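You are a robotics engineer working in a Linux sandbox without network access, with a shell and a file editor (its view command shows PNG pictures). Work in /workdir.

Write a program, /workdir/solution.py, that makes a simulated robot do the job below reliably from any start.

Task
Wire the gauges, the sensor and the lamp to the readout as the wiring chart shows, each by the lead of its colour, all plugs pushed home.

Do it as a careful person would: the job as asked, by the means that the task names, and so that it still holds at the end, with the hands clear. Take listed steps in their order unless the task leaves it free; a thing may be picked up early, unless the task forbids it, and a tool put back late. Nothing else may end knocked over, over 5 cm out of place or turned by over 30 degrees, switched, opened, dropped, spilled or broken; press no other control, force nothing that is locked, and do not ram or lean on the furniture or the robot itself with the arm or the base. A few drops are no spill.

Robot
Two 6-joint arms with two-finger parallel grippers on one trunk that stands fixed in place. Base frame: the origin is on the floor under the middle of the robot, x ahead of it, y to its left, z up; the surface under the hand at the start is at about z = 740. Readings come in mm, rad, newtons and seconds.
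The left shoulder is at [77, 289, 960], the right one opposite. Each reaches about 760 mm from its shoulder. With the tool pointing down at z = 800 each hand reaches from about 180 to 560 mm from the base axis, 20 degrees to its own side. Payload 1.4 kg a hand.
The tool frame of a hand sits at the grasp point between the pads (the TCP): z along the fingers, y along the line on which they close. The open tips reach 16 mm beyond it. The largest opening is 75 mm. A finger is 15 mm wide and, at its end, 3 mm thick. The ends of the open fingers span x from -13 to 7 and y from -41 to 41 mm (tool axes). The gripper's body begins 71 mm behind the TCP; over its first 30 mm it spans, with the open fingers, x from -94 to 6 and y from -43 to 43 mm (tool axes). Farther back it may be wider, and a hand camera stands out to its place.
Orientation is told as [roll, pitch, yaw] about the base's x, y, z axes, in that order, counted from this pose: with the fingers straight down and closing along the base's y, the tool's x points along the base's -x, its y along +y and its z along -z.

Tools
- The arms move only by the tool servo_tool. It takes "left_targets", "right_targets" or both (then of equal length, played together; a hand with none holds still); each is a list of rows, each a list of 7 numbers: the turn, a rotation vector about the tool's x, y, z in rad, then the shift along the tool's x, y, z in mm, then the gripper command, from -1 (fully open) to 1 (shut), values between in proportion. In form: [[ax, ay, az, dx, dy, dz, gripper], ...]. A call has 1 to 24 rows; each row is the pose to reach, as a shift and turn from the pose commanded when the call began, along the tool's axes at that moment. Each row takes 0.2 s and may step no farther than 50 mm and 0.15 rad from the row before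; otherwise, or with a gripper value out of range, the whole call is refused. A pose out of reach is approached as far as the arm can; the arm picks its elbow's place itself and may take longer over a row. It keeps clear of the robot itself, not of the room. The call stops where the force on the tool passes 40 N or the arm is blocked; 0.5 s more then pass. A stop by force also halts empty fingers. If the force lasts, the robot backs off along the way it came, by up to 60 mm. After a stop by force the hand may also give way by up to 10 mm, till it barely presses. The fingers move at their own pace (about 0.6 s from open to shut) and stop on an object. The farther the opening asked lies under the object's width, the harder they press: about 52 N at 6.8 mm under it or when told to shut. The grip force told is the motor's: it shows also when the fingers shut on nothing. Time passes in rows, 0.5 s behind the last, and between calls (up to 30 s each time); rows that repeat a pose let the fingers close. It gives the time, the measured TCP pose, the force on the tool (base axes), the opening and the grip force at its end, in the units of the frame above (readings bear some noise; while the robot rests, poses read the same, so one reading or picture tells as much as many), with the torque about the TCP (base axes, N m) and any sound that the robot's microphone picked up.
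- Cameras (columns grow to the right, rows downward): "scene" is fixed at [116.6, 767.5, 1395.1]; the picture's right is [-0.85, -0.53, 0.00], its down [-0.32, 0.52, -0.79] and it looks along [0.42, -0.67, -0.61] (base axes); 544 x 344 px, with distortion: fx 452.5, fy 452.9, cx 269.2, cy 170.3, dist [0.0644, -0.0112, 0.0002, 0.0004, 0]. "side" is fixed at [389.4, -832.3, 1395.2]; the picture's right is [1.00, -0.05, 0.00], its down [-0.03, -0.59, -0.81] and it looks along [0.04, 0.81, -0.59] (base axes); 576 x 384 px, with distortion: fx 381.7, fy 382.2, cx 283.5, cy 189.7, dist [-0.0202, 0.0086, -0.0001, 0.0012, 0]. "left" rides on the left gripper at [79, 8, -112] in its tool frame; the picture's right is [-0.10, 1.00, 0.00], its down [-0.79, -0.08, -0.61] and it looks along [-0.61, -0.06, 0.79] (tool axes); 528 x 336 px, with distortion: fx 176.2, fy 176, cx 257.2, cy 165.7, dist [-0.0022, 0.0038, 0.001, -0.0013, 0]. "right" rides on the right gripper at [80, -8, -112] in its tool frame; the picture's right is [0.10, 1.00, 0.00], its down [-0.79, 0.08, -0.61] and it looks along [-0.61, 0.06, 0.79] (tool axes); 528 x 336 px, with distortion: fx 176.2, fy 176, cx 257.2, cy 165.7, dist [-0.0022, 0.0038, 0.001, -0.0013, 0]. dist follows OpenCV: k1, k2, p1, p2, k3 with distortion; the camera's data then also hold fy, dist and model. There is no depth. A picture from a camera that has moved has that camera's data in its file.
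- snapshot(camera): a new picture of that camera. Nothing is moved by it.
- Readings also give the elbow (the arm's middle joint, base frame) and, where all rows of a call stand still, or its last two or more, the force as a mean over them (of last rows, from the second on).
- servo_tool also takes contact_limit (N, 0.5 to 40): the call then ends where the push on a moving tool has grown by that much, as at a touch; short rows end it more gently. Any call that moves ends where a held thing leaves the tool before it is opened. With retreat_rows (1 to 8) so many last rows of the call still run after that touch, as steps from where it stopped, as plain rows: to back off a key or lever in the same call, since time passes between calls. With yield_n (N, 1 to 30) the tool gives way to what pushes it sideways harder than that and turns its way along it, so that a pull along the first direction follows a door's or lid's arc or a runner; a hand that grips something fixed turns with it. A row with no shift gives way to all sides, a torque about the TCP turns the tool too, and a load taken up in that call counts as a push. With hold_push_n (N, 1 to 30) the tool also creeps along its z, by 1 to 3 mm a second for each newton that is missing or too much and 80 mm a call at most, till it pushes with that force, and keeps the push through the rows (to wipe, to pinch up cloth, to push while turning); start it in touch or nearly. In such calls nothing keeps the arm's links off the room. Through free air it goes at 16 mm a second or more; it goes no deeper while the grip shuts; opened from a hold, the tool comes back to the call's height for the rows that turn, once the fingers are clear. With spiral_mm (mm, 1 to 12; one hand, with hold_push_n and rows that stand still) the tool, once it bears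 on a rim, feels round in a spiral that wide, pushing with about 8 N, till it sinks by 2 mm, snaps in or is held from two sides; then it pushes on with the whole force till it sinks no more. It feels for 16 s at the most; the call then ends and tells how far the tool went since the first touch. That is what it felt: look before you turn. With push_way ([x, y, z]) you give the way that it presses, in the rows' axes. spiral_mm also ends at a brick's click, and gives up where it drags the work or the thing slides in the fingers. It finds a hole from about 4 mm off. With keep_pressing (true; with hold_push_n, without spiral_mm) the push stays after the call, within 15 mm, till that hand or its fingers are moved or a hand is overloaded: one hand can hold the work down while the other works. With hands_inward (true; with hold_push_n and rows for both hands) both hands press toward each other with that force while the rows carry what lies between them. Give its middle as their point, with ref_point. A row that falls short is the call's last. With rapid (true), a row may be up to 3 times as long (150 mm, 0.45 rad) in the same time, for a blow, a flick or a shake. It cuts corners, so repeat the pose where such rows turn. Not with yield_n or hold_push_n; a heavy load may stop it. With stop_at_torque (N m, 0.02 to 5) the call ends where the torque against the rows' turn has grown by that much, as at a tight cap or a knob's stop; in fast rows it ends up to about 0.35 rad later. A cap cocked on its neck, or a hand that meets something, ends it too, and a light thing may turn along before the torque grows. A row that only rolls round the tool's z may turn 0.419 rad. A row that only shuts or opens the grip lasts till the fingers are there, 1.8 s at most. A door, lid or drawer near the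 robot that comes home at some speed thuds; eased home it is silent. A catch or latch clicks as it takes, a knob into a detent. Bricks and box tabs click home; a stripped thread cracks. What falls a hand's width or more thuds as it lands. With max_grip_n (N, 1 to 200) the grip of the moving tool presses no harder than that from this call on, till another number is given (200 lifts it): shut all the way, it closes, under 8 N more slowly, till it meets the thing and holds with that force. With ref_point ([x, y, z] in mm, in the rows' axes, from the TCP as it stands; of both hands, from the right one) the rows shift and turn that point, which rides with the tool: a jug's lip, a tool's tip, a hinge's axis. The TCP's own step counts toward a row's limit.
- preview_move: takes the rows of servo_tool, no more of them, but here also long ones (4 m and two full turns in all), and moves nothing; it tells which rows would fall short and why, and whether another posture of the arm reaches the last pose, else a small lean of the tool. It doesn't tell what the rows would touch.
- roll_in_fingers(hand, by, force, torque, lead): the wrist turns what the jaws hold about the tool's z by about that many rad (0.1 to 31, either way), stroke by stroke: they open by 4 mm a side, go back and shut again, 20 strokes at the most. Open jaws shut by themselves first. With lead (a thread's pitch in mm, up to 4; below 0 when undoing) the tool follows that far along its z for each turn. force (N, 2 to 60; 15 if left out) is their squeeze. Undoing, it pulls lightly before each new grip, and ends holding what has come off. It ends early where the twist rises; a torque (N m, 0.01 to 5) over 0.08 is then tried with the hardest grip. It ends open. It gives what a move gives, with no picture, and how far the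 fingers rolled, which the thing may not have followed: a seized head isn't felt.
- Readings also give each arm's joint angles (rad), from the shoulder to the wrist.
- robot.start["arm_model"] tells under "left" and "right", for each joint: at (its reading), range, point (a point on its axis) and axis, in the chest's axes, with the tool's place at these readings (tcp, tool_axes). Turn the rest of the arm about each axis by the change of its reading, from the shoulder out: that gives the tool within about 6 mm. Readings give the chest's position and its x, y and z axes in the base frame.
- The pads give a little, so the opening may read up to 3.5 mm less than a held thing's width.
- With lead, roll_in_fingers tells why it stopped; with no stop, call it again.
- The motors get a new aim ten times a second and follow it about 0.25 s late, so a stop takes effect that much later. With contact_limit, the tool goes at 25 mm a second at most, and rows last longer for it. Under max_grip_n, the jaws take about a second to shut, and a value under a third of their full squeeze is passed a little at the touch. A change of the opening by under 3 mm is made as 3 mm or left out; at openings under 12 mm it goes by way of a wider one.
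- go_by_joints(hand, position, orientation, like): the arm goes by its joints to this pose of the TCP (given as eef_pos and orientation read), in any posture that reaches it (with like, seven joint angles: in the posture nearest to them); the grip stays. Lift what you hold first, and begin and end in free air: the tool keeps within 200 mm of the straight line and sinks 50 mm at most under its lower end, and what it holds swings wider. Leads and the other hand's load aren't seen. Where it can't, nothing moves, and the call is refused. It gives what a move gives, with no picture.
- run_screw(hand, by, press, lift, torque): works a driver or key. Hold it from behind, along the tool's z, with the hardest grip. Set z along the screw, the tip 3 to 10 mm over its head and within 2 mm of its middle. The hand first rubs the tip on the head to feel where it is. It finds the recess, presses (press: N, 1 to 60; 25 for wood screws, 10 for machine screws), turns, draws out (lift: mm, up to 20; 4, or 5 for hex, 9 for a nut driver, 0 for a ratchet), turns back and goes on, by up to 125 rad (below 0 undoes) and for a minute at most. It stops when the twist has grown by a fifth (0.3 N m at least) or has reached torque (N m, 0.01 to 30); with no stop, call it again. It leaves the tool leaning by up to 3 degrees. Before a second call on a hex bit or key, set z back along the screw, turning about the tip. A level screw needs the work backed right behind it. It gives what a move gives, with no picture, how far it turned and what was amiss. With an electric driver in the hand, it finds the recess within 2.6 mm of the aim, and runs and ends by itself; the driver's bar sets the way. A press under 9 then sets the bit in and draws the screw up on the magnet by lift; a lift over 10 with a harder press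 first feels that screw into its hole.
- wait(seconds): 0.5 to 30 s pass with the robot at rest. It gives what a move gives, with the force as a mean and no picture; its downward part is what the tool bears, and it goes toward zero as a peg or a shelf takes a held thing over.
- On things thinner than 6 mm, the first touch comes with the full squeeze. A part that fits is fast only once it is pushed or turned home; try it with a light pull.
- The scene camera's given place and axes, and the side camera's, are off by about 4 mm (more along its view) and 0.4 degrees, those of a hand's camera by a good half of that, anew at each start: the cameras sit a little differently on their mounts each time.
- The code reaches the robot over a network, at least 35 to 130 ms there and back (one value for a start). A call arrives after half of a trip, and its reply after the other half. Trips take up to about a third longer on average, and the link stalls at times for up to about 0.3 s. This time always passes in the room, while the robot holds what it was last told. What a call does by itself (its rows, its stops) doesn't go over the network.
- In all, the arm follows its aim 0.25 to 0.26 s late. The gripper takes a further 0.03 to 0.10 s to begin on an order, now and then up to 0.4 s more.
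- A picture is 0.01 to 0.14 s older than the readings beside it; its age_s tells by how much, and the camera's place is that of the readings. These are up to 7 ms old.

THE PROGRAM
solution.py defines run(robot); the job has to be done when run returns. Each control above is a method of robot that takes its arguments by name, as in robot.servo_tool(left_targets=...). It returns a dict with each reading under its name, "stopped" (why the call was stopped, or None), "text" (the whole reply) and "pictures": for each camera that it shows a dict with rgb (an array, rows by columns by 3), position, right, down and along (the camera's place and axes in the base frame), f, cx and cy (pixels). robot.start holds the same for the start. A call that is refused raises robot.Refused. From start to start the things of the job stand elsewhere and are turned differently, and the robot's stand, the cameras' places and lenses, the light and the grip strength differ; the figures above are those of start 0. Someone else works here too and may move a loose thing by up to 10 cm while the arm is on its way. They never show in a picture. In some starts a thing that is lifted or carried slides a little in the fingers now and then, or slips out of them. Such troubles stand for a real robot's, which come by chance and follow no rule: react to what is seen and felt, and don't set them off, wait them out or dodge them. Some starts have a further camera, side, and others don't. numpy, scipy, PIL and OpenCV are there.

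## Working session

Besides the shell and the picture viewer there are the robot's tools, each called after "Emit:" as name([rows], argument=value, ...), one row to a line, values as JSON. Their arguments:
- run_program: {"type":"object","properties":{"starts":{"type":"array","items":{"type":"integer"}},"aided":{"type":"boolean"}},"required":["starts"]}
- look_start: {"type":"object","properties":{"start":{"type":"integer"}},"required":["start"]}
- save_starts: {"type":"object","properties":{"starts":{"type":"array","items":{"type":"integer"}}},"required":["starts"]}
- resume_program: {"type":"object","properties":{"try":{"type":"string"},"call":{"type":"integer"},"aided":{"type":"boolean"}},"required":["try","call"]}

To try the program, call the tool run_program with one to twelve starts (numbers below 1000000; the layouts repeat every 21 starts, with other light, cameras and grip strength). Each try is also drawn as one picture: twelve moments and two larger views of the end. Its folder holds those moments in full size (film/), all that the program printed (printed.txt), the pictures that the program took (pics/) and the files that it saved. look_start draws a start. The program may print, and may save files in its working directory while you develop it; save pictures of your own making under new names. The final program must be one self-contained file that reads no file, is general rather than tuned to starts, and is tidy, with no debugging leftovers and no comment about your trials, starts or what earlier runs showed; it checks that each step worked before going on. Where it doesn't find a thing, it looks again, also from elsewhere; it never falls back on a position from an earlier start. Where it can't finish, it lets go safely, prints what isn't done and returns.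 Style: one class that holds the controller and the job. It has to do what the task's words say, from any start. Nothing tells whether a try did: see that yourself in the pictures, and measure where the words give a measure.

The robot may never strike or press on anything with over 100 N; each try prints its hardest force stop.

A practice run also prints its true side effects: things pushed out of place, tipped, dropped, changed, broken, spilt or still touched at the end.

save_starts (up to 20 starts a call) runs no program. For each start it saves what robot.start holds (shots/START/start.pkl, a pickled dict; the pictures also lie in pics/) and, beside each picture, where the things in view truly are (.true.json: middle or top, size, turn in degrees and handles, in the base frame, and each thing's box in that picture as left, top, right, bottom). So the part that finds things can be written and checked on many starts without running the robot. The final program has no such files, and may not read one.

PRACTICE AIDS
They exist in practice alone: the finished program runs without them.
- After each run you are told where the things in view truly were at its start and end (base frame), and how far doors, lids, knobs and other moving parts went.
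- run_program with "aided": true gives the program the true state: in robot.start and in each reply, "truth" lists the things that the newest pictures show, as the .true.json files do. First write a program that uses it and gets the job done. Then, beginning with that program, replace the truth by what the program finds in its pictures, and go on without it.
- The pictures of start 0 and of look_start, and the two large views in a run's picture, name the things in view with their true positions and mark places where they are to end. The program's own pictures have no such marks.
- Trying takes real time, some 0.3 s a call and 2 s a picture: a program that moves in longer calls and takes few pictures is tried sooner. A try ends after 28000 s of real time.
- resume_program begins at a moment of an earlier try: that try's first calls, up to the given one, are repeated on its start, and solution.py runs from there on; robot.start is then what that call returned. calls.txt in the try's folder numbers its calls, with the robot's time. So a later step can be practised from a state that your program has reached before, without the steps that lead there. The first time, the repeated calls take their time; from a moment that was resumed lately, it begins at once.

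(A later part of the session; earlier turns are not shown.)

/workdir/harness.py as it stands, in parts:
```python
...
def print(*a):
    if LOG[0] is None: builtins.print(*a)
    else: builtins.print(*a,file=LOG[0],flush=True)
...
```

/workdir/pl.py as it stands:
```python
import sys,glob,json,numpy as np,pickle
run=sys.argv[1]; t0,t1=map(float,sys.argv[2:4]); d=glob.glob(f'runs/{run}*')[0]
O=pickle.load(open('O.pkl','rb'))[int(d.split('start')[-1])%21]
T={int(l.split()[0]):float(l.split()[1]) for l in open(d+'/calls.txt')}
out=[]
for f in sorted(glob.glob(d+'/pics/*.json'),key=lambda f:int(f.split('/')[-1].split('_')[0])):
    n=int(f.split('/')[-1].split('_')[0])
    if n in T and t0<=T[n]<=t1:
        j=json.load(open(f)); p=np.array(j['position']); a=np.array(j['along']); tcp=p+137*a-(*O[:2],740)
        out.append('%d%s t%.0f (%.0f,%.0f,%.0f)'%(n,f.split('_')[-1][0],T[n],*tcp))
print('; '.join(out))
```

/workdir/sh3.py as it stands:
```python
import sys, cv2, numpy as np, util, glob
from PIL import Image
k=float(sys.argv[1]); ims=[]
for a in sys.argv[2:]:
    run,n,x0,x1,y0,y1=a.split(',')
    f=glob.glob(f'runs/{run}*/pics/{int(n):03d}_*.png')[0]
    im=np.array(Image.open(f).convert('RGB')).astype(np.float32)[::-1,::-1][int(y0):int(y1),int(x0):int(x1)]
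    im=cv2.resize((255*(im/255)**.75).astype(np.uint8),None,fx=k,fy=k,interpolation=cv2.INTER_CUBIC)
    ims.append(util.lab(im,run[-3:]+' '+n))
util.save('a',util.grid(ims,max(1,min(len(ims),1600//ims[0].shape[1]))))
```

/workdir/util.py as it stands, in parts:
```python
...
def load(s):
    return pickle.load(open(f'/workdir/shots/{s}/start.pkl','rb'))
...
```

View /workdir/v/a.png

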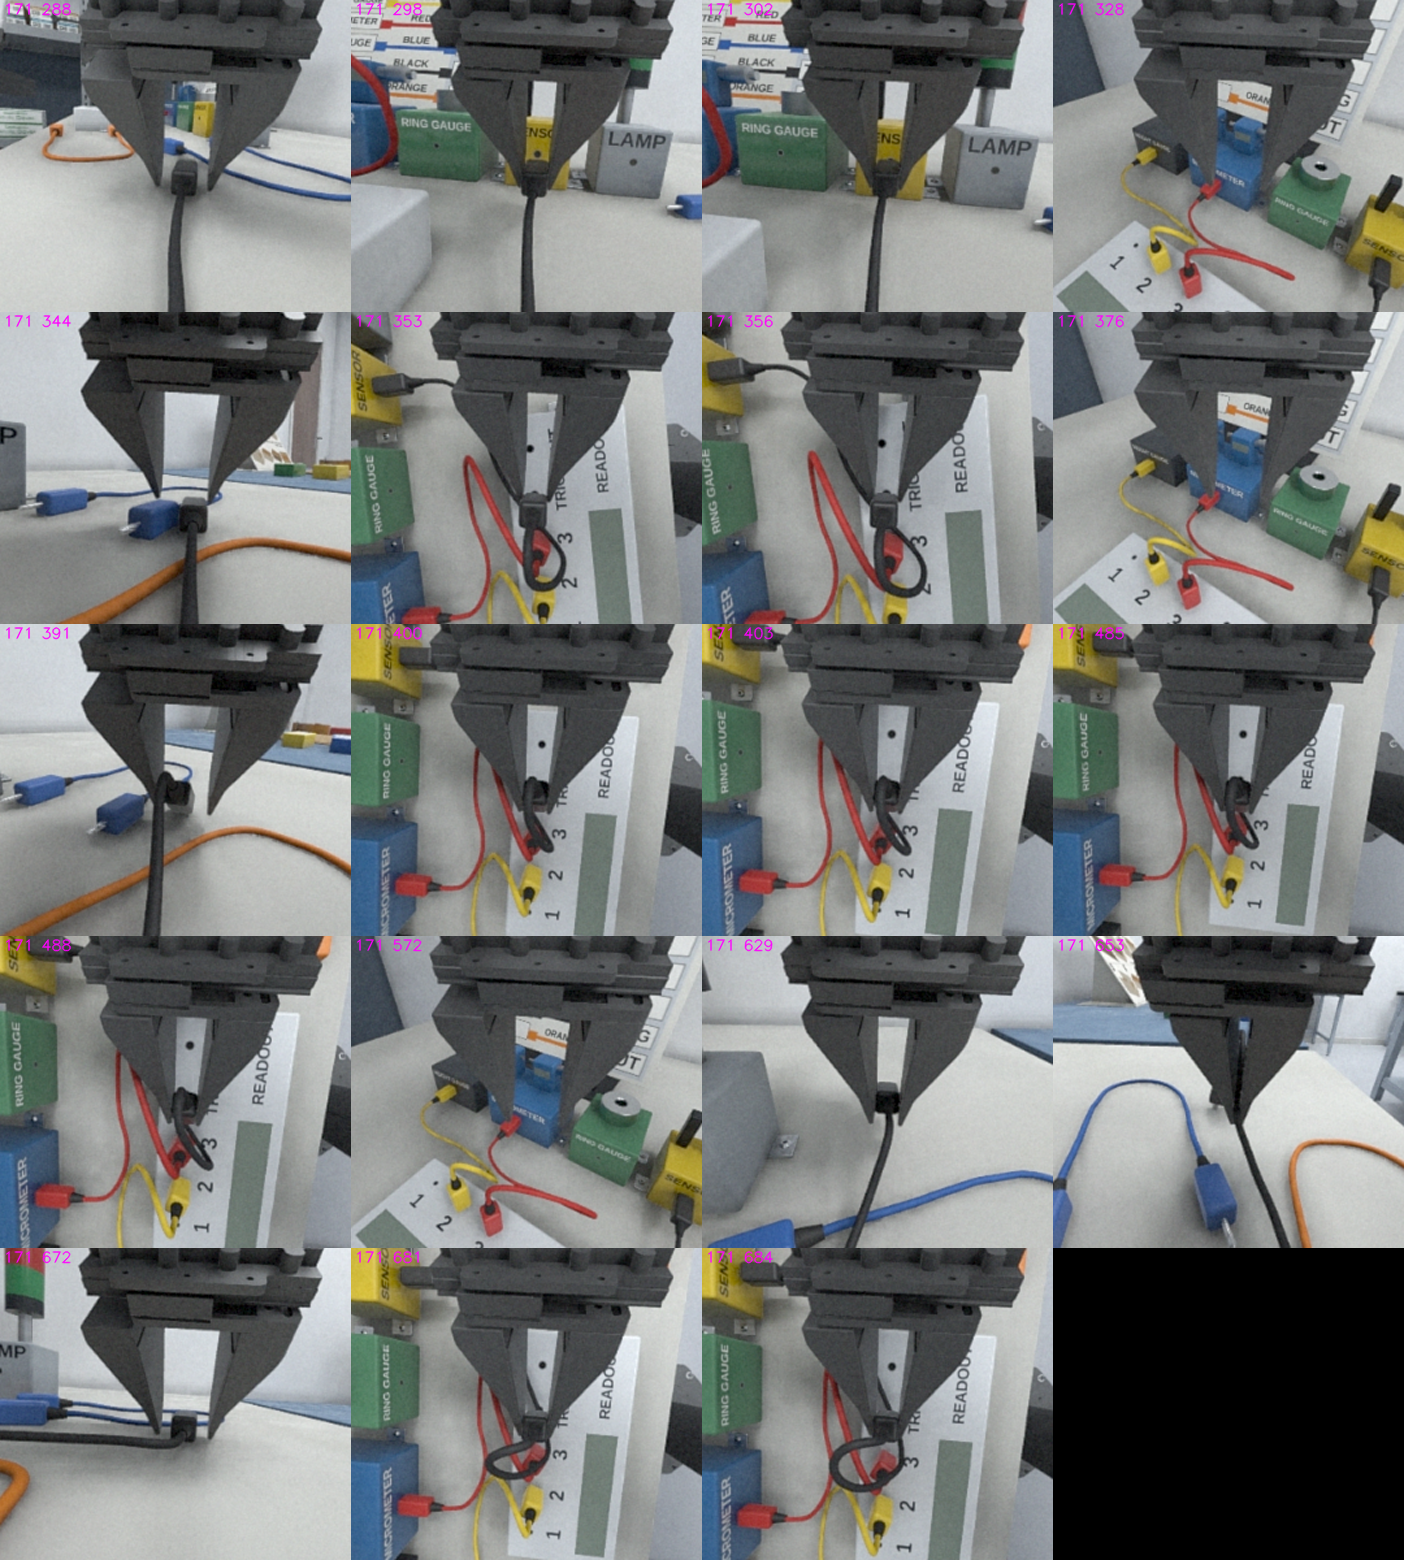

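```bash
cd /workdir && sed -n 1,184p src/20_plugs.py; grep -n "^def \|^class \|    def " src/10_vision.py; sed -n '/^def seated_share/,$p' src/20_plugs.py; cat stub_res.py
```

```text
def on_table(points, margin):
    x0, x1, y0, y1 = TABLE
    x, y = points[..., 0], points[..., 1]
    return (x > x0 + margin) & (x < x1 - margin) & (y > y0 + margin) & (y < y1 - margin)


def off_housings(points):
    return box_distance(points, *box_limits(HOUSINGS.values()))


def on_plane(view, pixels, height):
    rays = view.rays(pixels)
    return view.eye + rays * (height - view.eye[2]) / np.minimum(rays[:, 2:], -1e-3)


def table_map(view, height, step, middle=None, size=None):
    """Points of a level plane over the table, their pixels, and which of them the view sees."""
    if middle is None:
        bounds = np.reshape(TABLE, (2, 2))
        middle, size = bounds.mean(1), np.ptp(bounds, axis=1) / 2
    xs, ys = (np.arange(-s, s + 0.01, step) + m for s, m in zip(size * np.ones(2), middle))
    grid = np.stack(np.meshgrid(xs, ys, [height]), -1)[:, :, 0]
    pixels = view.project(grid)
    seen = view.sees(pixels) & on_table(grid, 2) & ((grid - view.eye) @ view.frame[:3, 2] > 20)
    low, high = box_limits([*HOUSINGS.values(), *FITTINGS, CHART_ROOM])
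    seen[seen] = ~hidden(grid[seen], view.eye, low - 1, high + 1)
    return grid, pixels, seen


def map_places(points):
    """Where these points are in a map of the whole table."""
    return (points[..., :2] - (TABLE[0], TABLE[2])) / MAP_STEP


def at_places(chart, points):
    return sample(chart, map_places(points), outside=0.0)


def long_marks(marks, length):
    """Where the marks join up to at least this length, as a cable does and a plug's sleeve does not."""
    _, labels, boxes, _ = cv2.connectedComponentsWithStats(cv2.dilate(np.uint8(marks), np.ones((3, 3))))
    return (np.hypot(boxes[:, 2], boxes[:, 3]) > length)[labels] & (labels > 0)


def plug_outline(view, plug):
    """The silhouette of a plug's body: points and ways in its frame, pixels, outward normals."""
    points, ways, outer = box_outline(np.zeros(3), PLUG_HALF, PLUG_ROUNDING,
                                      carry(inverse(plug), view.eye), 3)
    points, ways = points[outer], ways[outer]
    pixels, _, normals = image_normals(view, carry(plug, points), ways @ plug[:3, :3].T)
    normals *= np.sign(((pixels - view.project(plug[:3, 3])) * normals).sum(1))[:, None]
    return points, ways, pixels, normals


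def match_plug(view, tint, plugs, reach, step):
    """Which of these plug poses, shifted in the picture, fits best: score, pose and pixel."""
    steps = np.arange(-reach, reach + 0.01, step)
    moves = np.stack(np.meshgrid(steps, steps), -1).reshape(-1, 1, 2)
    best = (-1, None, None)
    for plug in plugs:
        _, _, rim, normals = plug_outline(view, plug)
        middle = view.project(plug[:3, 3])
        inside, outside = (sample(tint, rim + k * normals + moves) for k in (-1.5, 1.5))
        shape = (np.clip(1.6 * (inside - outside), -0.5, 1) * view.sees(rim + moves)).mean(1)
        score = shape * sample(tint, (rim + middle) / 2 + moves).mean(1)
        if score.max() > best[0]:
            best = (score.max(), plug, middle + moves[score.argmax(), 0])
    return best


def tail_evidence(view, tint, dark, plug):
    """How plainly a dark sleeve and a cable leave the rear of this plug, from 0 to 1."""
    _, _, rim, normals = plug_outline(view, plug)
    hull = cv2.convexHull((rim + 1.5 * normals).astype(np.float32))

    def shown(image, points):
        pixels = view.project(carry(plug, points))
        free = view.sees(pixels) & [cv2.pointPolygonTest(hull, tuple(map(float, p)), False) < 0
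                                    for p in pixels]
        return (sample(image, pixels) @ free + 0.3) / (free.sum() + 1)

    sleeve = shown(dark, [(0, y, z) for y in (-2, 0, 2) for z in (-19, -21.5, -24)])
    steps = np.arange(3, 34, 3.0)
    cable = max(shown(tint, np.c_[droop * steps, (slant + bend * steps) * steps, -28 - steps])
                for droop, slant, bend in product((0, 0.15), np.linspace(-0.4, 0.4, 9), (-0.012, 0, 0.012)))
    return 0.4 * sleeve + 0.6 * cable


def find_plugs(view, colour, middle=None, size=None):
    """The plugs of a colour that lie on the table, as (score, pose), the surest first."""
    tint, dark = (likeness(view.rgb, c).astype(np.float32) for c in (colour, "black"))
    grid, pixels, seen = table_map(view, PLUG_HALF[0], 2.0, middle, size)
    bulk = cv2.blur(sample(tint, pixels) * seen, (7, 7))
    peaks = np.argwhere((bulk > 0.55) & (bulk == cv2.dilate(bulk, np.ones((9, 9)))))
    plugs, tried = [], []
    for row, column in sorted(peaks, key=lambda peak: -bulk[tuple(peak)]):
        place = grid[row, column]
        if len(tried) > 40 or any(np.linalg.norm(place - other) < 12 for other in tried):
            continue
        tried.append(place)
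        scale = view.focal[0] / ((place - view.eye) @ view.frame[:3, 2])
        heading = 0
        for turns, reach, step in ((range(0, 180, 15), 14, 2), (range(-9, 10, 3), 3, 0.75)):
            guesses = [lying_plug(*place[:2], heading + angle) for angle in turns]
            score, plug, pixel = match_plug(view, tint, guesses, reach * scale, step * scale)
            place, heading = on_plane(view, pixel, PLUG_HALF[0])[0], heading_of(plug)
            if score < 0.3:
                break
        if score > 0.4 and off_housings(place) > 5 and on_table(place, 4):
            ends = [lying_plug(*place[:2], heading + angle) for angle in (0, 180)]
            tails = [tail_evidence(view, tint, dark, plug) for plug in ends]
            plugs.append((0.6 * score + 0.4 * max(tails), ends[np.argmax(tails)]))
    plugs.sort(key=lambda found: -found[0])
    return [(score, plug) for k, (score, plug) in enumerate(plugs) if score > 0.5
            and all(apart(plug, other) > 17 for _, other in plugs[:k])]


def find_propped(view, colour, plug):
    """A plug near this one that its cable holds up on its nose, as a list of one or none.

    It is given like a plug that lies on the table behind it.
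    """
    guesses = [lying_plug(*plug[:2, 3], heading_of(plug) + angle) @ turn([0, np.radians(pitch), 0])
               @ turn([0, 0, np.radians(roll)])
               for angle, pitch, roll in product(range(-30, 31, 10), (15, 28), (-30, 0, 30))]
    scale = view.focal[0] / ((plug[:3, 3] - view.eye) @ view.frame[:3, 2])
    tint = likeness(view.rgb, colour).astype(np.float32)
    score, plug, pixel = match_plug(view, tint, guesses, 18 * scale, 1.2 * scale)
    return [lying_plug(*on_plane(view, pixel, PLUG_HALF[0])[0, :2], bearing(plug[:2, 2]))] * int(score > 0.5)


def fit_plug(view, colour, plug, doubt, reach=3):
    """Refine a plug's pose, of covariance `doubt`, on the edges of its body.

    Gives the pose, its covariance and the share of its outline that the picture backs.
    """
    prior = (plug, np.linalg.inv(doubt))
    tint = likeness(view.rgb, colour).astype(np.float32)
    for reach in (reach, reach, 2, 2, 1.5, 1.5):
        points, ways, pixels, outward = plug_outline(view, plug)
        found, normals, strength = find_edges(view, carry(plug, points), ways @ plug[:3, :3].T,
                                              reach)
        drop = sample(tint, found - 2 * outward) - sample(tint, found + 2.5 * outward)
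        weights = 3 * ramp(strength, 8, 30) * ramp(drop, 0.1, 0.5)
        plug, error, total = fit_step(view, plug, points, found + 0.2 * outward, normals,
                                      weights, reach / 2, prior)
    return plug, np.linalg.inv(total), np.mean((np.abs(error) < 0.7) & (weights > 0.5))


def plug_guesses(view, plug, unsure):
    """How a plug that was found on the table may lie, as (pose, covariance, score).

    It lies flat, or its stiff cable holds it up, on its nose or rolled to any angle.  The table's
    height is known with the variance `unsure`.
    """
    guesses = [(plug, spread((np.sqrt(0.5 + unsure), 3, 3), (5, 2, 2)), 0.25)]
    for pitch, roll in ((0, -22), (0, 0), (0, 22), (0, 45), (22, 0)):
        turned = plug @ turn([0, np.radians(pitch), 0]) @ turn([0, 0, np.radians(roll)])
        sight = np.r_[unit(carry(inverse(turned), view.eye)), 0, 0, 0]
        guesses.append((turned @ shift((3 + pitch / 6) * sight[:3]),
                        spread(2.5, (8, 8, 12)) + 36 * np.outer(sight, sight), 0))
    return guesses


def richness(rgb, colour):
    """How much of this colour each pixel holds; a white gloss does not change it."""
    if colour == "black":
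        return -rgb.mean(-1) / 2
    pure = cv2.cvtColor(np.float32([[[HUES[colour], 1, 1]]]), cv2.COLOR_HSV2RGB).ravel()
    return rgb @ unit(pure - pure.mean())


def seated_share(view, name, colour):
    """How much of a plug the view shows in a socket, from 0 to 1, or None if that place is hidden."""
    points = carry(socket_frame(name), list(product((-4, 0, 4), (-4, 0, 4), (-8, -14, -20))))
    pixels = view.project(points)
    neighbours = [(x - 12, x + 12, y - 12, y + 12, z + 90)
                  for other, (x, y, z) in READOUT_SOCKETS.items() if other != name]
    boxes = box_limits([*HOUSINGS.values(), *neighbours])
    if not view.sees(pixels).all() or hidden(points, view.eye, *boxes).any():
        return None
    return sample(likeness(view.rgb, colour).astype(np.float32), pixels).mean()


4:class View:
16:    def of(cls, picture):
25:    def eye(self):
28:    def moved(self, correction):
31:    def project(self, points):
42:    def rays(self, pixels):
47:    def sees(self, pixels):
50:    def cover(self, points):
55:    def block(self, spheres):
67:def sample(image, pixels, outside=None, method=cv2.INTER_LINEAR):
78:def ramp(values, low, high):
82:def likeness(rgb, colour):
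94:def image_normals(view, points, ways):
100:def find_edges(view, points, ways, reach):
117:def edge_evidence(view, points, ways, weights, frames, blur):
126:def fit_step(view, frame, points, found, normals, weights, scale, prior):
143:def spread(millimetres, degrees):
148:def bench_edges(view):
177:def socket_frame(name):
182:def find_socket(view, name, reach):
204:def fit_bench(view, pivot, doubt, frame):
231:def register(view, pivot, doubt):
260:def locate_bench(views):
def seated_share(view, name, colour):
    """How much of a plug the view shows in a socket, from 0 to 1, or None if that place is hidden."""
    points = carry(socket_frame(name), list(product((-4, 0, 4), (-4, 0, 4), (-8, -14, -20))))
    pixels = view.project(points)
    neighbours = [(x - 12, x + 12, y - 12, y + 12, z + 90)
                  for other, (x, y, z) in READOUT_SOCKETS.items() if other != name]
    boxes = box_limits([*HOUSINGS.values(), *neighbours])
    if not view.sees(pixels).all() or hidden(points, view.eye, *boxes).any():
        return None
    return sample(likeness(view.rgb, colour).astype(np.float32), pixels).mean()


def cable_by_socket(view, name):
    """The level way in which to wipe a cable from round a socket of the readout, or None if it is free.

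    On the white top every cable is a stripe that is dark in one colour at least; what looks
    wider than that is high above it.
    """
    steps = np.arange(-24, 24.1, 0.5)
    grid = np.stack(np.meshgrid(steps, steps, [LEAD_RADIUS]), -1)[:, :, 0]
    pixels = view.project(grid + SOCKETS[name])
    shade = sample(view.rgb, pixels).min(-1)
    around = cv2.morphologyEx(shade, cv2.MORPH_CLOSE, cv2.getStructuringElement(cv2.MORPH_ELLIPSE, (15, 15)))
    radius = np.linalg.norm(grid[..., :2], axis=-1)
    stripes = (shade < 0.6 * around) & view.sees(pixels) & (radius > 5.5)
    if (stripes & (radius < FOOTPRINT)).sum() < 20:
        return None
    places = grid[stripes & (radius < FOOTPRINT + 3)][:, :2]
    across = np.linalg.eigh(np.cov(places.T))[1][:, 0]
    return across * np.copysign(1, across @ places.mean(0))


def held_edges(plug, up):
    """The edges of a held plug that run from finger to finger, as its camera sees them from behind.

    Gives points, with the ways that lead off the rear face, for the front of the upper side, the
    rear face's upper edge, its lower edge beside the sleeve, and the sleeve's foot.
    """
    steps = np.linspace(-1, 1, 21)
    square = np.array([(a, b, 0) for a in steps for b in steps if max(abs(a), abs(b)) == 1])
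    core = square * (PLUG_HALF - PLUG_ROUNDING) @ plug[:3, :3].T
    middle, beside = np.linspace(-5, 5, 9), np.array([-6, -5.3, -4.6, 4.6, 5.3, 6])
    edges = []
    for end, out, columns in ((1, up, middle), (-1, up, middle), (-1, -up, beside)):
        aside = columns[:, None] - core[:, 1]
        bulge = np.sqrt(np.maximum(PLUG_ROUNDING ** 2 - aside ** 2, 0))
        last = np.argmax(core @ out + np.where(bulge > 0, bulge, -99), 1)
        points = core[last] + np.outer(bulge[np.arange(len(last)), last], out)
        points[:, 1] = columns
        edges.append((points + carry(plug, (0, 0, end * (PLUG_HALF[2] - PLUG_ROUNDING))), out))
    around = np.linspace(-1, 1, 7)[:, None]
    ring = np.cos(around) * unit(up - plug[:3, 2] * (plug[:3, 2] @ up)) + np.sin(around) * (0, 1, 0)
    return edges + [(carry(plug, (0, 0, -PLUG_HALF[2])) + SLEEVE_RADIUS * ring, -ring)]


def find_held(view, colour, held):
    """A held plug's pose, from a view in the tool frame, and how clearly the plug shows.

    The view tells the plug's angle and its place across the line of sight; poses close to `held`
    are favoured.  The upper side, seen at a slant, is glossy and may have lost its colour.
    """
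    up = np.cross(unit((held[:3, 3] - view.eye) * (1, 0, 1)), (0, 1, 0))
    steps = np.linspace(-2.5, 2.5, 61)
    moves = np.outer(2.5 * steps, up)[:, None]

    def contrast(points, ways, plain=0.0):
        inside, outside = (sample(view.rgb, view.project(points + k * ways + moves),
                                  method=cv2.INTER_CUBIC) for k in (-0.8, 0.8))
        return np.sqrt(np.maximum(richness(inside - outside, colour),
                                  plain * np.linalg.norm(inside - outside, axis=-1))).mean(1)

    best = (-np.inf, held, 0)
    for step in steps:
        plug = held @ turn([0, np.radians(8 * step), 0])
        if plug[:3, 2] @ up < 0:
            continue
        (front, _), (crease, _), rear, foot = held_edges(plug, up)
        clear = contrast(*rear) + (contrast(*foot) if colour != "black" else 0)
        side_shows = ramp(view.project(front[4])[1] - view.project(crease[4])[1], 1, 2.5)
        runs_on = contrast(front[[2, 6]] + [(0, -8, 0), (0, 8, 0)], up, 0.6)      # as a cable would
        change = steps ** 2 + step ** 2
        scores = (clear + 0.7 * contrast(crease - 0.6 * up, up, 0.6)
                  + side_shows * (contrast(front, up, 0.6) - 0.3 * runs_on - 1.5)
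                  - 0.15 * change + 1.2 * np.exp(-change / 0.4))
        k = scores.argmax()
        if scores[k] > best[0]:
            best = (scores[k], shift(moves[k, 0]) @ plug, clear[k])
    return best[1:]


def find_cable(view, colour, spot):
    """The stretch of cable nearest to a spot, and how well it shows; both given like lying plugs."""
    tint = likeness(view.rgb, colour).astype(np.float32)
    line = np.array([(PLUG_HALF[0] - LEAD_RADIUS, 0, z) for z in range(-10, 11, 2)])
    moves = list(product(range(-20, 21), range(-30, 31, 10)))
    spots = [lying_plug(*carry(spot, (0, y, 0))[:2], heading_of(spot) + angle) for y, angle in moves]
    scores = sample(tint, view.project([carry(other, line) for other in spots])).mean(1)
    best = np.argmax(scores - 0.1 * np.square(np.divide(moves, (20, 30))).sum(1))
    return scores[best], spots[best]


def marked_places(marks):
    return np.argwhere(marks > 0.3)[:, ::-1] * MAP_STEP + (TABLE[0], TABLE[2])


def bend_of(plug, marks):
    """How far to a plug's left its lead lies on average, from a map of their colour."""
    offsets = marked_places(marks) - plug[:2, 3]
    offsets = offsets[np.linalg.norm(offsets, axis=1) < 0.8 * LEAD_SPAN]
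    return (offsets @ plug[:2, 1]).sum() / max(len(offsets), 1)


def cable_spots(marks):
    """Spots along the cables in a map of one colour, given like lying plugs."""
    places, headings = marked_places(marks), np.arange(0, 180, 10)
    lines = np.array([carry(lying_plug(0, 0, heading), np.outer(range(-18, 19, 3), (0, 0, 1)))[:, :2]
                      for heading in headings])
    scores = np.minimum(at_places(marks, places[:, None, None] + lines), 0.7).mean(2)
    scores -= scores.min(1, keepdims=True)
    spots = []
    for k in np.argsort(-scores.max(1)):
        if scores[k].max() > 0.2 and all(np.linalg.norm(places[k] - spot[:2, 3]) > 15 for spot in spots):
            spots.append(lying_plug(*places[k], headings[scores[k].argmax()]))
    return spots


def find_mounting(view):
    """How far a hand's camera sits from where it is said to, from a view in the tool frame.

    The open fingers are matched as dark wedges before a lighter ground.
    """
    edges = np.vstack([FINGER_EDGES, FINGER_EDGES * (1, -1, 1)])
    points = np.linspace(edges[:, 0], edges[:, 1], 9, axis=1)
    _, _, outward = image_normals(view, points, unit(edges[:, 1:] - edges[:, :1]))
    middles = view.project(np.repeat([(-2, 39, 5), (-2, -39, 5)], 3, 0))[:, None]
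    outward *= np.sign(((view.project(points) - middles) * outward).sum(-1, keepdims=True))
    grey = np.log(view.rgb.mean(2) + 10)
    best = np.zeros(3)
    for reach, step in ((11, 1), (1.5, 0.2)):
        steps = np.arange(-reach, reach + 0.01, step)
        moves = best + np.stack(np.meshgrid(steps, steps, steps), -1).reshape(-1, 3)
        pixels = view.project(points.reshape(-1, 3) - moves[:, None])
        across = 0.8 * outward.reshape(-1, 2)
        rise = sample(grey, pixels + across) - sample(grey, pixels - across)
        best = moves[np.minimum(rise, 0.4 + 0.3 * rise).mean(1).argmax()]
    return best


import sys; sys.path.insert(0,'/workdir')
from harness import *
class Proxy:
    def __init__(s,r,start): s._r=r; s.start=start
    def __getattr__(s,n): return getattr(s._r,n)
def revive(robot,missing):
    n=int(os.getcwd().split('start')[-1].split('_')[0])
    job=Dev(Proxy(robot,pickle.load(open(f'/workdir/shots/{n}/start.pkl','rb'))))
    job.reading=robot.start; O=pickle.load(open('/workdir/O.pkl','rb'))[n%21]
    job.set_bench(shift(*O[:2],740)); job.opening={h:job.width(h) for h in HANDS}
    job.seated={x:c for h in HANDS for c,*names in WIRING[h] for x in names if x not in missing}
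    return job
def run(robot):
    job=revive(robot,MISSING)
    job.look(HAND)
    job.wire_lead(HAND,*WIRING[HAND][LEAD])
    job.park(HAND); job.inspect()
```

```bash
cd /workdir && python3 pl.py 051_start175 60 520; python3 pl.py 051_start175 1170 1300; python3 pl.py 051_start171 1160 1300;  tail -1 runs/051_start175/calls.txt
```

```text
71l t100 (52,-30,183); 75l t104 (56,287,162); 79l t112 (66,239,84); 82l t115 (70,238,52); 86l t118 (70,239,39); 89l t121 (71,239,24); 96l t127 (-15,-29,172); 99l t130 (32,5,113); 103l t139 (28,4,100); 133l t195 (52,288,164); 136l t201 (94,283,158); 140l t209 (-27,370,110); 143l t218 (205,371,154); 147l t224 (30,126,173); 152l t234 (93,445,113); 155l t241 (55,289,155); 159l t250 (95,284,161); 162l t256 (-23,370,110); 166l t266 (201,367,153); 169l t270 (29,127,167); 174l t274 (95,446,110); 177l t278 (94,282,163); 181l t288 (-24,369,108); 184l t293 (202,370,151); 188l t299 (29,125,171); 192l t304 (97,446,108); 196l t317 (52,289,159); 199l t320 (85,29,90); 203l t323 (87,37,49); 217l t341 (53,289,171); 220l t346 (97,281,157); 223l t351 (-26,369,110); 227l t357 (206,369,150); 230l t364 (29,126,174); 233l t369 (103,147,89); 237l t373 (106,148,48); 248l t393 (67,264,50); 255l t398 (55,287,160); 258l t401 (95,283,162); 261l t403 (-25,370,108); 265l t407 (204,368,150); 268l t410 (28,128,172); 271l t417 (121,293,88); 274l t423 (120,298,51); 277l t428 (121,295,41); 281l t436 (121,294,24); 289l t446 (97,201,51); 293l t451 (110,203,52); 321l t483 (54,13,185); 324l t489 (57,286,160); 328l t495 (60,252,87); 331l t504 (61,255,52); 334l t510 (60,255,39); 337l t516 (61,257,23)
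839r t1171 (125,-493,49); 842r t1174 (129,-489,38); 845r t1185 (128,-488,20); 851r t1195 (62,-412,49); 857r t1205 (54,-292,162)
873r t1171 (60,-67,186); 876r t1177 (15,-88,182); 879r t1182 (12,-86,98); 883r t1192 (59,-65,183); 886r t1197 (56,-292,166)
858 1208.3 s servo_tool
```

```bash
cd /workdir && ls runs/051_start175/pics/*.png | sed 's/.*\///' | sort -n | tail -8 | tr '\n' ' '; ls runs/051_start175/pics/*.png | wc -l; grep -c snapshot runs/051_start175/calls.txt; grep snapshot runs/051_start175/calls.txt | cut -d' ' -f1 | tr '\n' ' ' | cut -c1-400; echo;  ls runs/051_start175/pics/*.png | sed 's/.*\///; s/_.*//' | sort -n | tr '\n' ' ' | cut -c1-400; ls -la runs/051_start175/pics | tail -5
```

```text
869_right.png 874_right.png 877_right.png 881_right.png 907_left.png 910_left.png 914_right.png 917_right.png 149
145
2 4 9 12 15 18 21 29 32 58 61 64 67 70 73 78 81 84 110 113 116 119 122 126 129 132 135 138 141 145 148 151 154 157 161 164 167 170 183 186 189 192 195 198 201 212 218 221 224 227 230 233 236 239 242 250 253 280 283 286 289 292 295 300 303 306 333 336 339 342 345 348 356 359 397 400 403 406 409 412 417 420 423 448 451 454 457 460 469 472 546 549 575 578 581 584 587 590 596 599 602 613 616 619 633 6

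000 000 000 000 002 004 011 015 018 022 025 036 039 071 075 079 082 086 089 096 099 103 133 136 140 143 147 152 155 159 162 166 169 174 177 181 184 188 192 196 199 203 217 220 223 227 230 233 237 248 255 258 261 265 268 271 274 277 281 289 293 321 324 328 331 334 337 342 345 349 377 380 383 387 390 393 401 404 444 447 450 453 456 459 465 468 471 497 500 503 506 509 519 522 598 601 627 631 634 637 
-rw-r--r-- 1 agent agent 207532 Jan  1  1970 910_left.png
-rw-r--r-- 1 agent agent    273 Jan  1  1970 914_right.json
-rw-r--r-- 1 agent agent 230889 Jan  1  1970 914_right.png
-rw-r--r-- 1 agent agent    273 Jan  1  1970 917_right.json
-rw-r--r-- 1 agent agent 232111 Jan  1  1970 917_right.png
```

```bash
cd /workdir && cat > pl.py <<'E'
import sys,glob,json,numpy as np,pickle
def pics(run):
    d=glob.glob(f'runs/{run}*')[0]
    O=pickle.load(open('O.pkl','rb'))[int(d.split('start')[-1])%21]
    S=[(int(l.split()[0]),float(l.split()[1])) for l in open(d+'/calls.txt') if 'snapshot' in l]
    F=[f for f in sorted(glob.glob(d+'/pics/*.json'),key=lambda f:int(f.split('/')[-1].split('_')[0])) if '/000_' not in f and 'true' not in f]
    for f,(c,t) in zip(F,S):
        j=json.load(open(f)); p=np.array(j['position']); a=np.array(j['along'])
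        yield f,int(f.split('/')[-1].split('_')[0]),c,t,p+137*a-(*O[:2],740),O
if __name__=='__main__':
    t0,t1=map(float,sys.argv[2:4])
    print('; '.join('%d%s c%d t%.0f (%.0f,%.0f,%.0f)'%(n,f.split('_')[-1][0],c,t,*tcp) for f,n,c,t,tcp,O in pics(sys.argv[1]) if t0<=t<=t1))
E
python3 pl.py 051_start175 150 460;  python3 sh3.py 1.1 $(for n in 71 133 147 199 203 217 230 233 237 248 268 907; do echo -n "051_start175,$n,70,470,30,330 "; done)
```

```text
136l c113 t154 (94,283,158); 140l c116 t158 (-27,370,110); 143l c119 t164 (205,371,154); 147l c122 t171 (30,126,173); 152l c126 t180 (93,445,113); 155l c129 t186 (55,289,155); 159l c132 t192 (95,284,161); 162l c135 t196 (-23,370,110); 166l c138 t202 (201,367,153); 169l c141 t209 (29,127,167); 174l c145 t219 (95,446,110); 177l c148 t224 (94,282,163); 181l c151 t229 (-24,369,108); 184l c154 t235 (202,370,151); 188l c157 t242 (29,125,171); 192l c161 t251 (97,446,108); 196l c164 t257 (52,289,159); 199l c167 t266 (85,29,90); 203l c170 t270 (87,37,49); 217l c183 t289 (53,289,171); 220l c186 t294 (97,281,157); 223l c189 t299 (-26,369,110); 227l c192 t304 (206,369,150); 230l c195 t312 (29,126,174); 233l c198 t318 (103,147,89); 237l c201 t321 (106,148,48); 248l c212 t334 (67,264,50); 255l c218 t341 (55,287,160); 258l c221 t346 (95,283,162); 261l c224 t351 (-25,370,108); 265l c227 t357 (204,368,150); 268l c230 t364 (28,128,172); 271l c233 t369 (121,293,88); 274l c236 t372 (120,298,51); 277l c239 t374 (121,295,41); 281l c242 t377 (121,294,24); 289l c250 t394 (97,201,51); 293l c253 t396 (110,203,52); 321l c280 t432 (54,13,185); 324l c283 t438 (57,286,160); 328l c286 t443 (60,252,87); 331l c289 t446 (61,255,52); 334l c292 t449 (60,255,39); 337l c295 t452 (61,257,23)
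```

View /workdir/v/a.png

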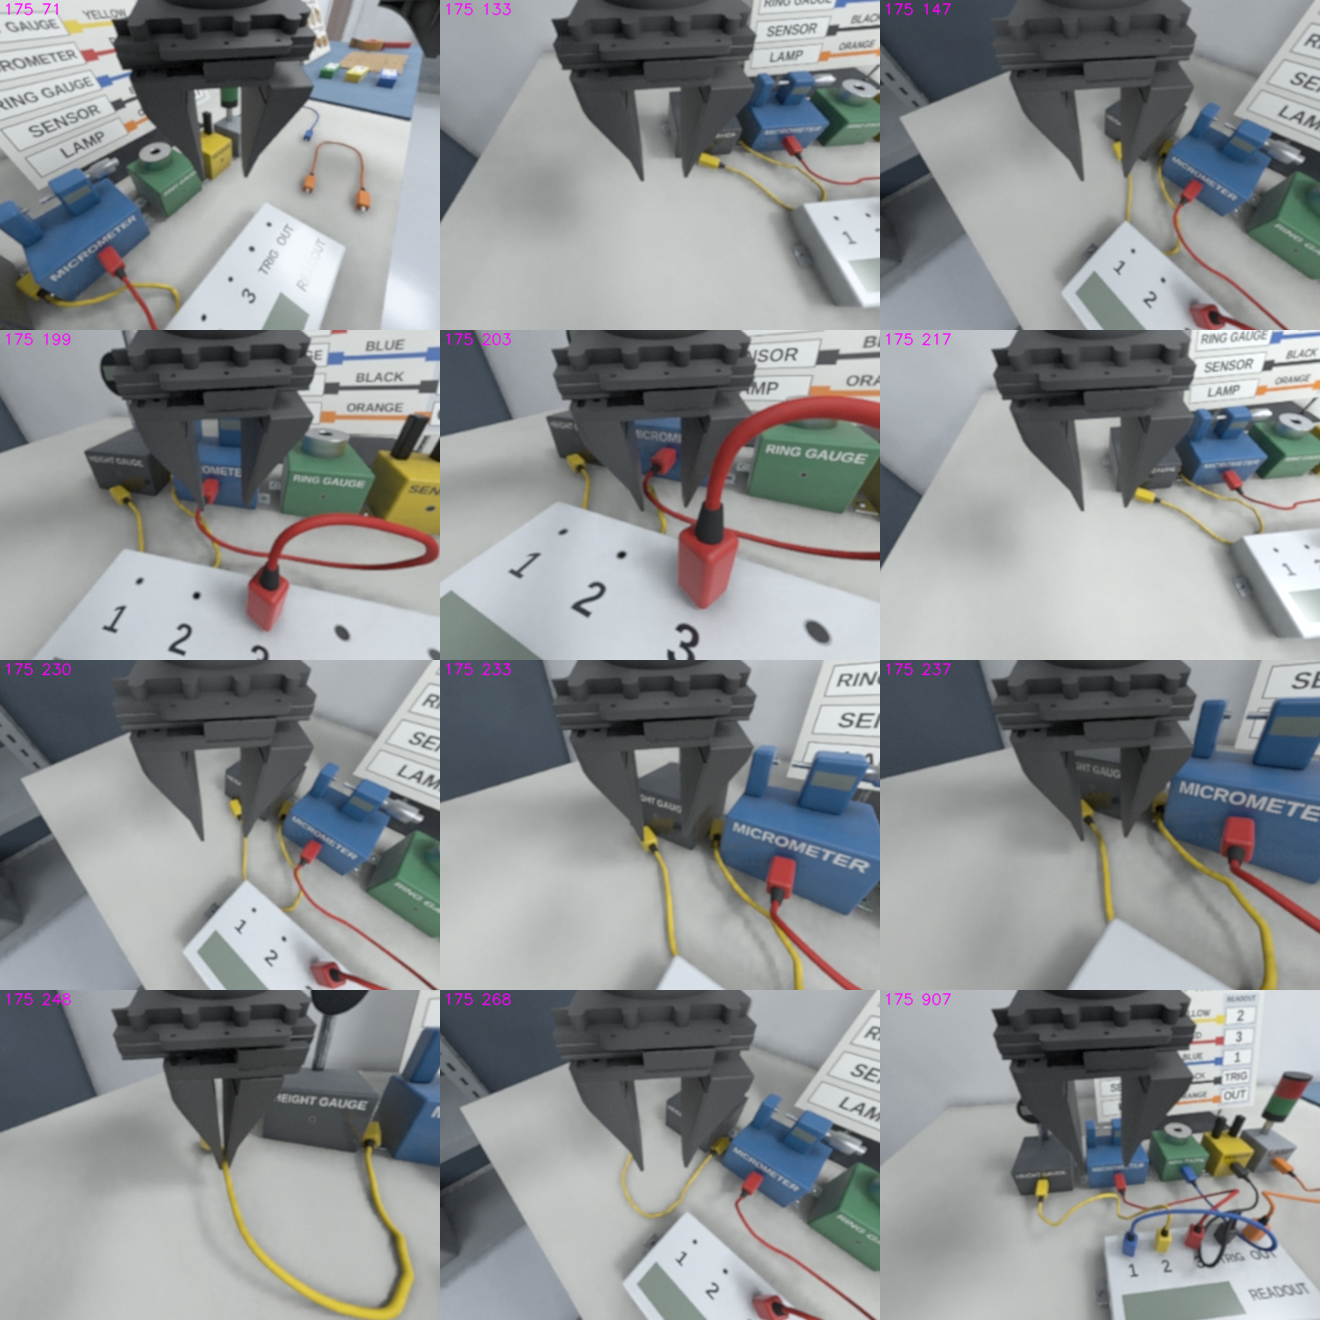

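```bash
cd /workdir && sed -n 64,258p src/10_vision.py; nproc
```

```text
                self.cover(middle + rim * radius / np.sqrt(1 - (radius / distance) ** 2))


def sample(image, pixels, outside=None, method=cv2.INTER_LINEAR):
    """The image's values at pixels of any shape; beyond its border `outside`, or the border's."""
    shape = pixels.shape[:-1]
    flat = np.clip(pixels, -9999, 9999).reshape(-1, 2).astype(np.float32)
    count = len(flat)
    flat = np.vstack([flat, np.zeros((1024 - count % 1024, 2), np.float32)]).reshape(-1, 1024, 2)
    border = cv2.BORDER_REPLICATE if outside is None else cv2.BORDER_CONSTANT
    values = cv2.remap(image, flat, None, method, borderMode=border, borderValue=outside or 0)
    return values.reshape((-1,) + image.shape[2:])[:count].reshape(shape + image.shape[2:])


def ramp(values, low, high):
    return np.clip((values - low) / (high - low), 0, 1)


def likeness(rgb, colour):
    """For each pixel, from 0 to 1, how much it has this colour."""
    hue, saturation, value = np.moveaxis(cv2.cvtColor(rgb / 255, cv2.COLOR_RGB2HSV), -1, 0)
    if colour == "black":
        around = cv2.morphologyEx(cv2.blur(value, (3, 3)), cv2.MORPH_CLOSE, np.ones((41, 41)))
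        value = value / (around + 0.02)
        return ramp(value, 0.7, 0.3) * ramp(saturation * value, 0.2, 0.1)
    off = np.abs((hue - HUES[colour] + 180) % 360 - 180)
    width = 25 if colour in ("blue", "green") else 12
    return ramp(off, width + 2, width - 4) * ramp(saturation, 0.22, 0.52) * ramp(value, 0.08, 0.16)


def image_normals(view, points, ways):
    pixels = view.project(points)
    along = unit(view.project(points + 0.5 * ways) - pixels)
    return pixels, along, np.stack([-along[..., 1], along[..., 0]], -1)


def find_edges(view, points, ways, reach):
    """Search across each projected edge for the picture's; gives pixels, normals, strength."""
    pixels, along, normal = image_normals(view, points, ways)
    steps = np.arange(-reach - 1, reach + 1.01, 0.25)
    grid = (pixels[:, None, None] + normal[:, None, None] * steps[:, None, None]
            + along[:, None, None] * np.array([-1.0, 0, 1])[:, None])
    profile = sample(view.rgb, grid, method=cv2.INTER_CUBIC).mean(2)
    change = np.linalg.norm(profile[:, 6:] - profile[:, :-6], axis=2)
    peak = change.argmax(1)
    inner = np.clip(peak, 1, change.shape[1] - 2)
    a, b, c = (change[np.arange(len(peak)), inner + k] for k in (-1, 0, 1))
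    offset = steps[inner + 3] + 0.125 * (a - c) / np.minimum(a - 2 * b + c, -1e-6)
    found = pixels + normal * offset[:, None]
    clear = view.sees(found + 2 * normal) & view.sees(found - 2 * normal)
    return found, normal, np.where((peak == inner) & clear, b, 0)


def edge_evidence(view, points, ways, weights, frames, blur):
    """For each of the frames, how well the picture's edges back the edges carried by it."""
    image = cv2.GaussianBlur(view.rgb, (0, 0), blur)
    across = blur * image_normals(view, points, ways)[2]
    pixels = view.project(points @ frames[:, :3, :3].swapaxes(1, 2) + frames[:, None, :3, 3])
    change = np.linalg.norm(sample(image, pixels + across) - sample(image, pixels - across), axis=2)
    return ((np.minimum(change, 35) - 12) * view.sees(pixels)) @ weights


def fit_step(view, frame, points, found, normals, weights, scale, prior):
    """One robust step that moves `frame` (in its own axes) so that its points meet the picture's.

    The prior is the frame that was expected and the inverse of its covariance.
    """
    pixels = view.project(carry(frame, points))
    error = ((found - pixels) * normals).sum(1)
    slope = np.stack([((view.project(carry(frame, points + step)) - pixels) * normals).sum(1) * 10
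                      for step in 0.1 * np.eye(3)], 1)
    jacobian = np.c_[slope, np.cross(points, slope)]
    weights = weights / (1 + (error / scale) ** 2) ** 2
    expected, information = prior
    total = jacobian.T @ (jacobian * weights[:, None]) + information
    pull = jacobian.T @ (weights * error) + information @ twist_of(inverse(frame) @ expected)
    return frame @ screw(np.linalg.solve(total, pull)), error, total


def spread(millimetres, degrees):
    """The covariance of a pose with these standard deviations."""
    return np.diag(sizes(millimetres, degrees) ** 2)


def bench_edges(view):
    """The edges of the housings and of the display that this view can see, and their weights.

    Edges that crowd together in the picture are easily mistaken and count for little.
    """
    low, high = box_limits(HOUSINGS.values())
    parts = [box_outline((a + b) / 2, (b - a) / 2, HOUSING_ROUNDING, view.eye, 4)
             for a, b in zip(low, high)]
    x0, x1, y0, y1 = DISPLAY
    top = HOUSINGS["readout"][4]
    long = [(x, y, top) for x in (x0, x1) for y in np.linspace(y0 + 3, y1 - 3, 28)]
    short = [(x, y, top) for y in (y0, y1) for x in np.linspace(x0 + 3, x1 - 3, 7)]
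    parts.append((np.array(long + short), np.repeat(np.eye(3)[[1, 0]], [56, 14], 0), np.ones(70)))
    points, ways, outer = (np.concatenate(part) for part in zip(*parts))
    keep = ~hidden(points, view.eye, low + 1.5, high - 1.5) & view.sees(view.project(points))
    keep &= ((points - view.eye) @ view.frame[:3, 2] > 25)
    keep &= ~hidden(points, view.eye, *box_limits(FITTINGS, HOUSINGS["lamp"][4]))
    points, ways, outer = points[keep], ways[keep], outer[keep]
    pixels, along, normal = image_normals(view, points, ways)
    offsets = pixels - pixels[:, None]
    along, across = (np.abs(np.einsum("ijk,ik->ij", offsets, way)) for way in (along, normal))
    in_line = ((along < 4) & (across < 0.7)).sum(1)
    beside = ((along < 4) & (across < 4)).sum(1) > in_line
    weights = np.where(outer, 1.0, 0.3) * np.where(points[:, 2] < 3, 0.7, 1)
    weights *= np.where(beside, 0.2, 1)
    keep = np.arange(len(points)) % np.maximum(in_line // 2, 1) == 0
    return points[keep], ways[keep], weights[keep]


def socket_frame(name):
    """At the socket's mouth, with z the way in."""
    return tool_pose(SOCKETS[name], 0, 90 if name in DEVICE_SOCKETS else 0)


def find_socket(view, name, reach):
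    """The pixel of a socket's dark hole in its light ring, within `reach` pixels, or None."""
    frame = socket_frame(name)
    radius = 3.0 if name in WIDE_SOCKETS else 2.0
    around = np.linspace(0, 2 * np.pi, 12, endpoint=False)
    circle = np.c_[np.cos(around), np.sin(around), np.zeros(12)]
    hole, ring = (view.project(carry(frame, circle * r)) for r in (0.45 * radius, radius + 0.8))
    if (unit(frame[:3, 3] - view.eye) @ frame[:3, 2] < 0.3 or np.ptp(ring, axis=0).min() < 3.5
            or not view.sees(ring).all()):
        return None
    steps = np.linspace(-reach, reach, 41)
    moves = np.stack(np.meshgrid(steps, steps), -1).reshape(-1, 1, 2)
    grey = np.log(view.rgb.mean(2) + 10)
    inside, outside = (sample(grey, p + moves, method=cv2.INTER_CUBIC) for p in (hole, ring))
    score = outside.mean(1) - inside.mean(1)
    best = score.argmax()
    even = (outside[best] - inside[best].mean()).min() > 0.3 * score[best]
    if score[best] < 0.12 or not even or np.abs(moves[best]).max() > 0.93 * reach:
        return None
    return view.project(frame[:3, 3]) + moves[best, 0]


def fit_bench(view, pivot, doubt, frame):
    """Fit the bench, first taken to have its pivot at `frame`, to the picture.

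    Gives that frame, its covariance and the weight of the edges that back it.
    """
    prior = (shift(pivot), np.linalg.inv(doubt))
    points, ways, weights = bench_edges(view.moved(shift(pivot) @ inverse(frame)))
    if len(points) < 10:
        return frame, doubt, 0
    for reach in (4, 3, 3, 2.5, 2, 1.5, 1.5, 1.5):
        now = view.moved(shift(pivot) @ inverse(frame))
        found, normals, strength = find_edges(now, points, ways, reach)
        if reach in (4, 2):
            zoom = {name: max(1, 0.8 * view.focal[0] / np.linalg.norm(spot - now.eye))
                    for name, spot in SOCKETS.items()}
            holes = {name: find_socket(now, name, reach * zoom[name]) for name in SOCKETS}
            holes = {name: pixel for name, pixel in holes.items() if pixel is not None}
        spots = np.reshape([SOCKETS[name] for name in holes], (-1, 3)).repeat(2, 0)
        pixels = np.reshape(list(holes.values()), (-1, 2)).repeat(2, 0)
        across = np.reshape([np.eye(2) / zoom[name] for name in holes], (-1, 2))
        trust = np.r_[weights * ramp(strength, 8, 30), np.full(len(spots), 6.0)]
        frame, error, total = fit_step(
            view, frame, np.vstack([points, spots]) - pivot, np.vstack([found, pixels]),
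            np.vstack([normals, across]), 2 * trust, reach / 2, prior)
    return frame, np.linalg.inv(total), trust @ np.exp(-(error / 0.7) ** 2)


def register(view, pivot, doubt):
    """Correct a view's pose by the bench that it shows.

    The view may be off by a shift and a turn about the pivot, of the covariance `doubt`.
    Gives the correction, its covariance and the weight of the edges that back it.
    """
    points, ways, weights = bench_edges(view)
    if len(points) < 10:
        return np.eye(4), doubt, 0
    root, dice = np.linalg.cholesky(doubt), np.random.default_rng(0)
    best, start = (-np.inf, None), np.zeros(6)
    for _ in range(REGISTER_TRIES):
        frame, covariance, backing = fit_bench(view, pivot, doubt, shift(pivot) @ screw(root @ start))
        strain = np.linalg.solve(root, twist_of(shift(-pivot) @ frame))
        if backing - 0.5 * strain @ strain > best[0]:
            best = (backing - 0.5 * strain @ strain, (shift(pivot) @ inverse(frame), covariance, backing))
        start = np.zeros(6)
        for width, blur in ((1.3, 3.0), (0.5, 2.0), (0.2, 1.2)):
            draws = start + width * dice.standard_normal((500, 6))
            twists = draws @ root.T
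            frames = np.tile(shift(pivot), (len(draws), 1, 1))
            frames[:, :3, :3] = Rotation.from_rotvec(twists[:, 3:]).as_matrix()
            frames[:, :3, 3] += twists[:, :3]
            score = edge_evidence(view, points[::2], ways[::2], 2 * weights[::2],
                                  frames @ shift(-pivot), blur)
            start = draws[np.argmax(score - 4 * (draws ** 2).sum(1))]
    return best[1]

2
```

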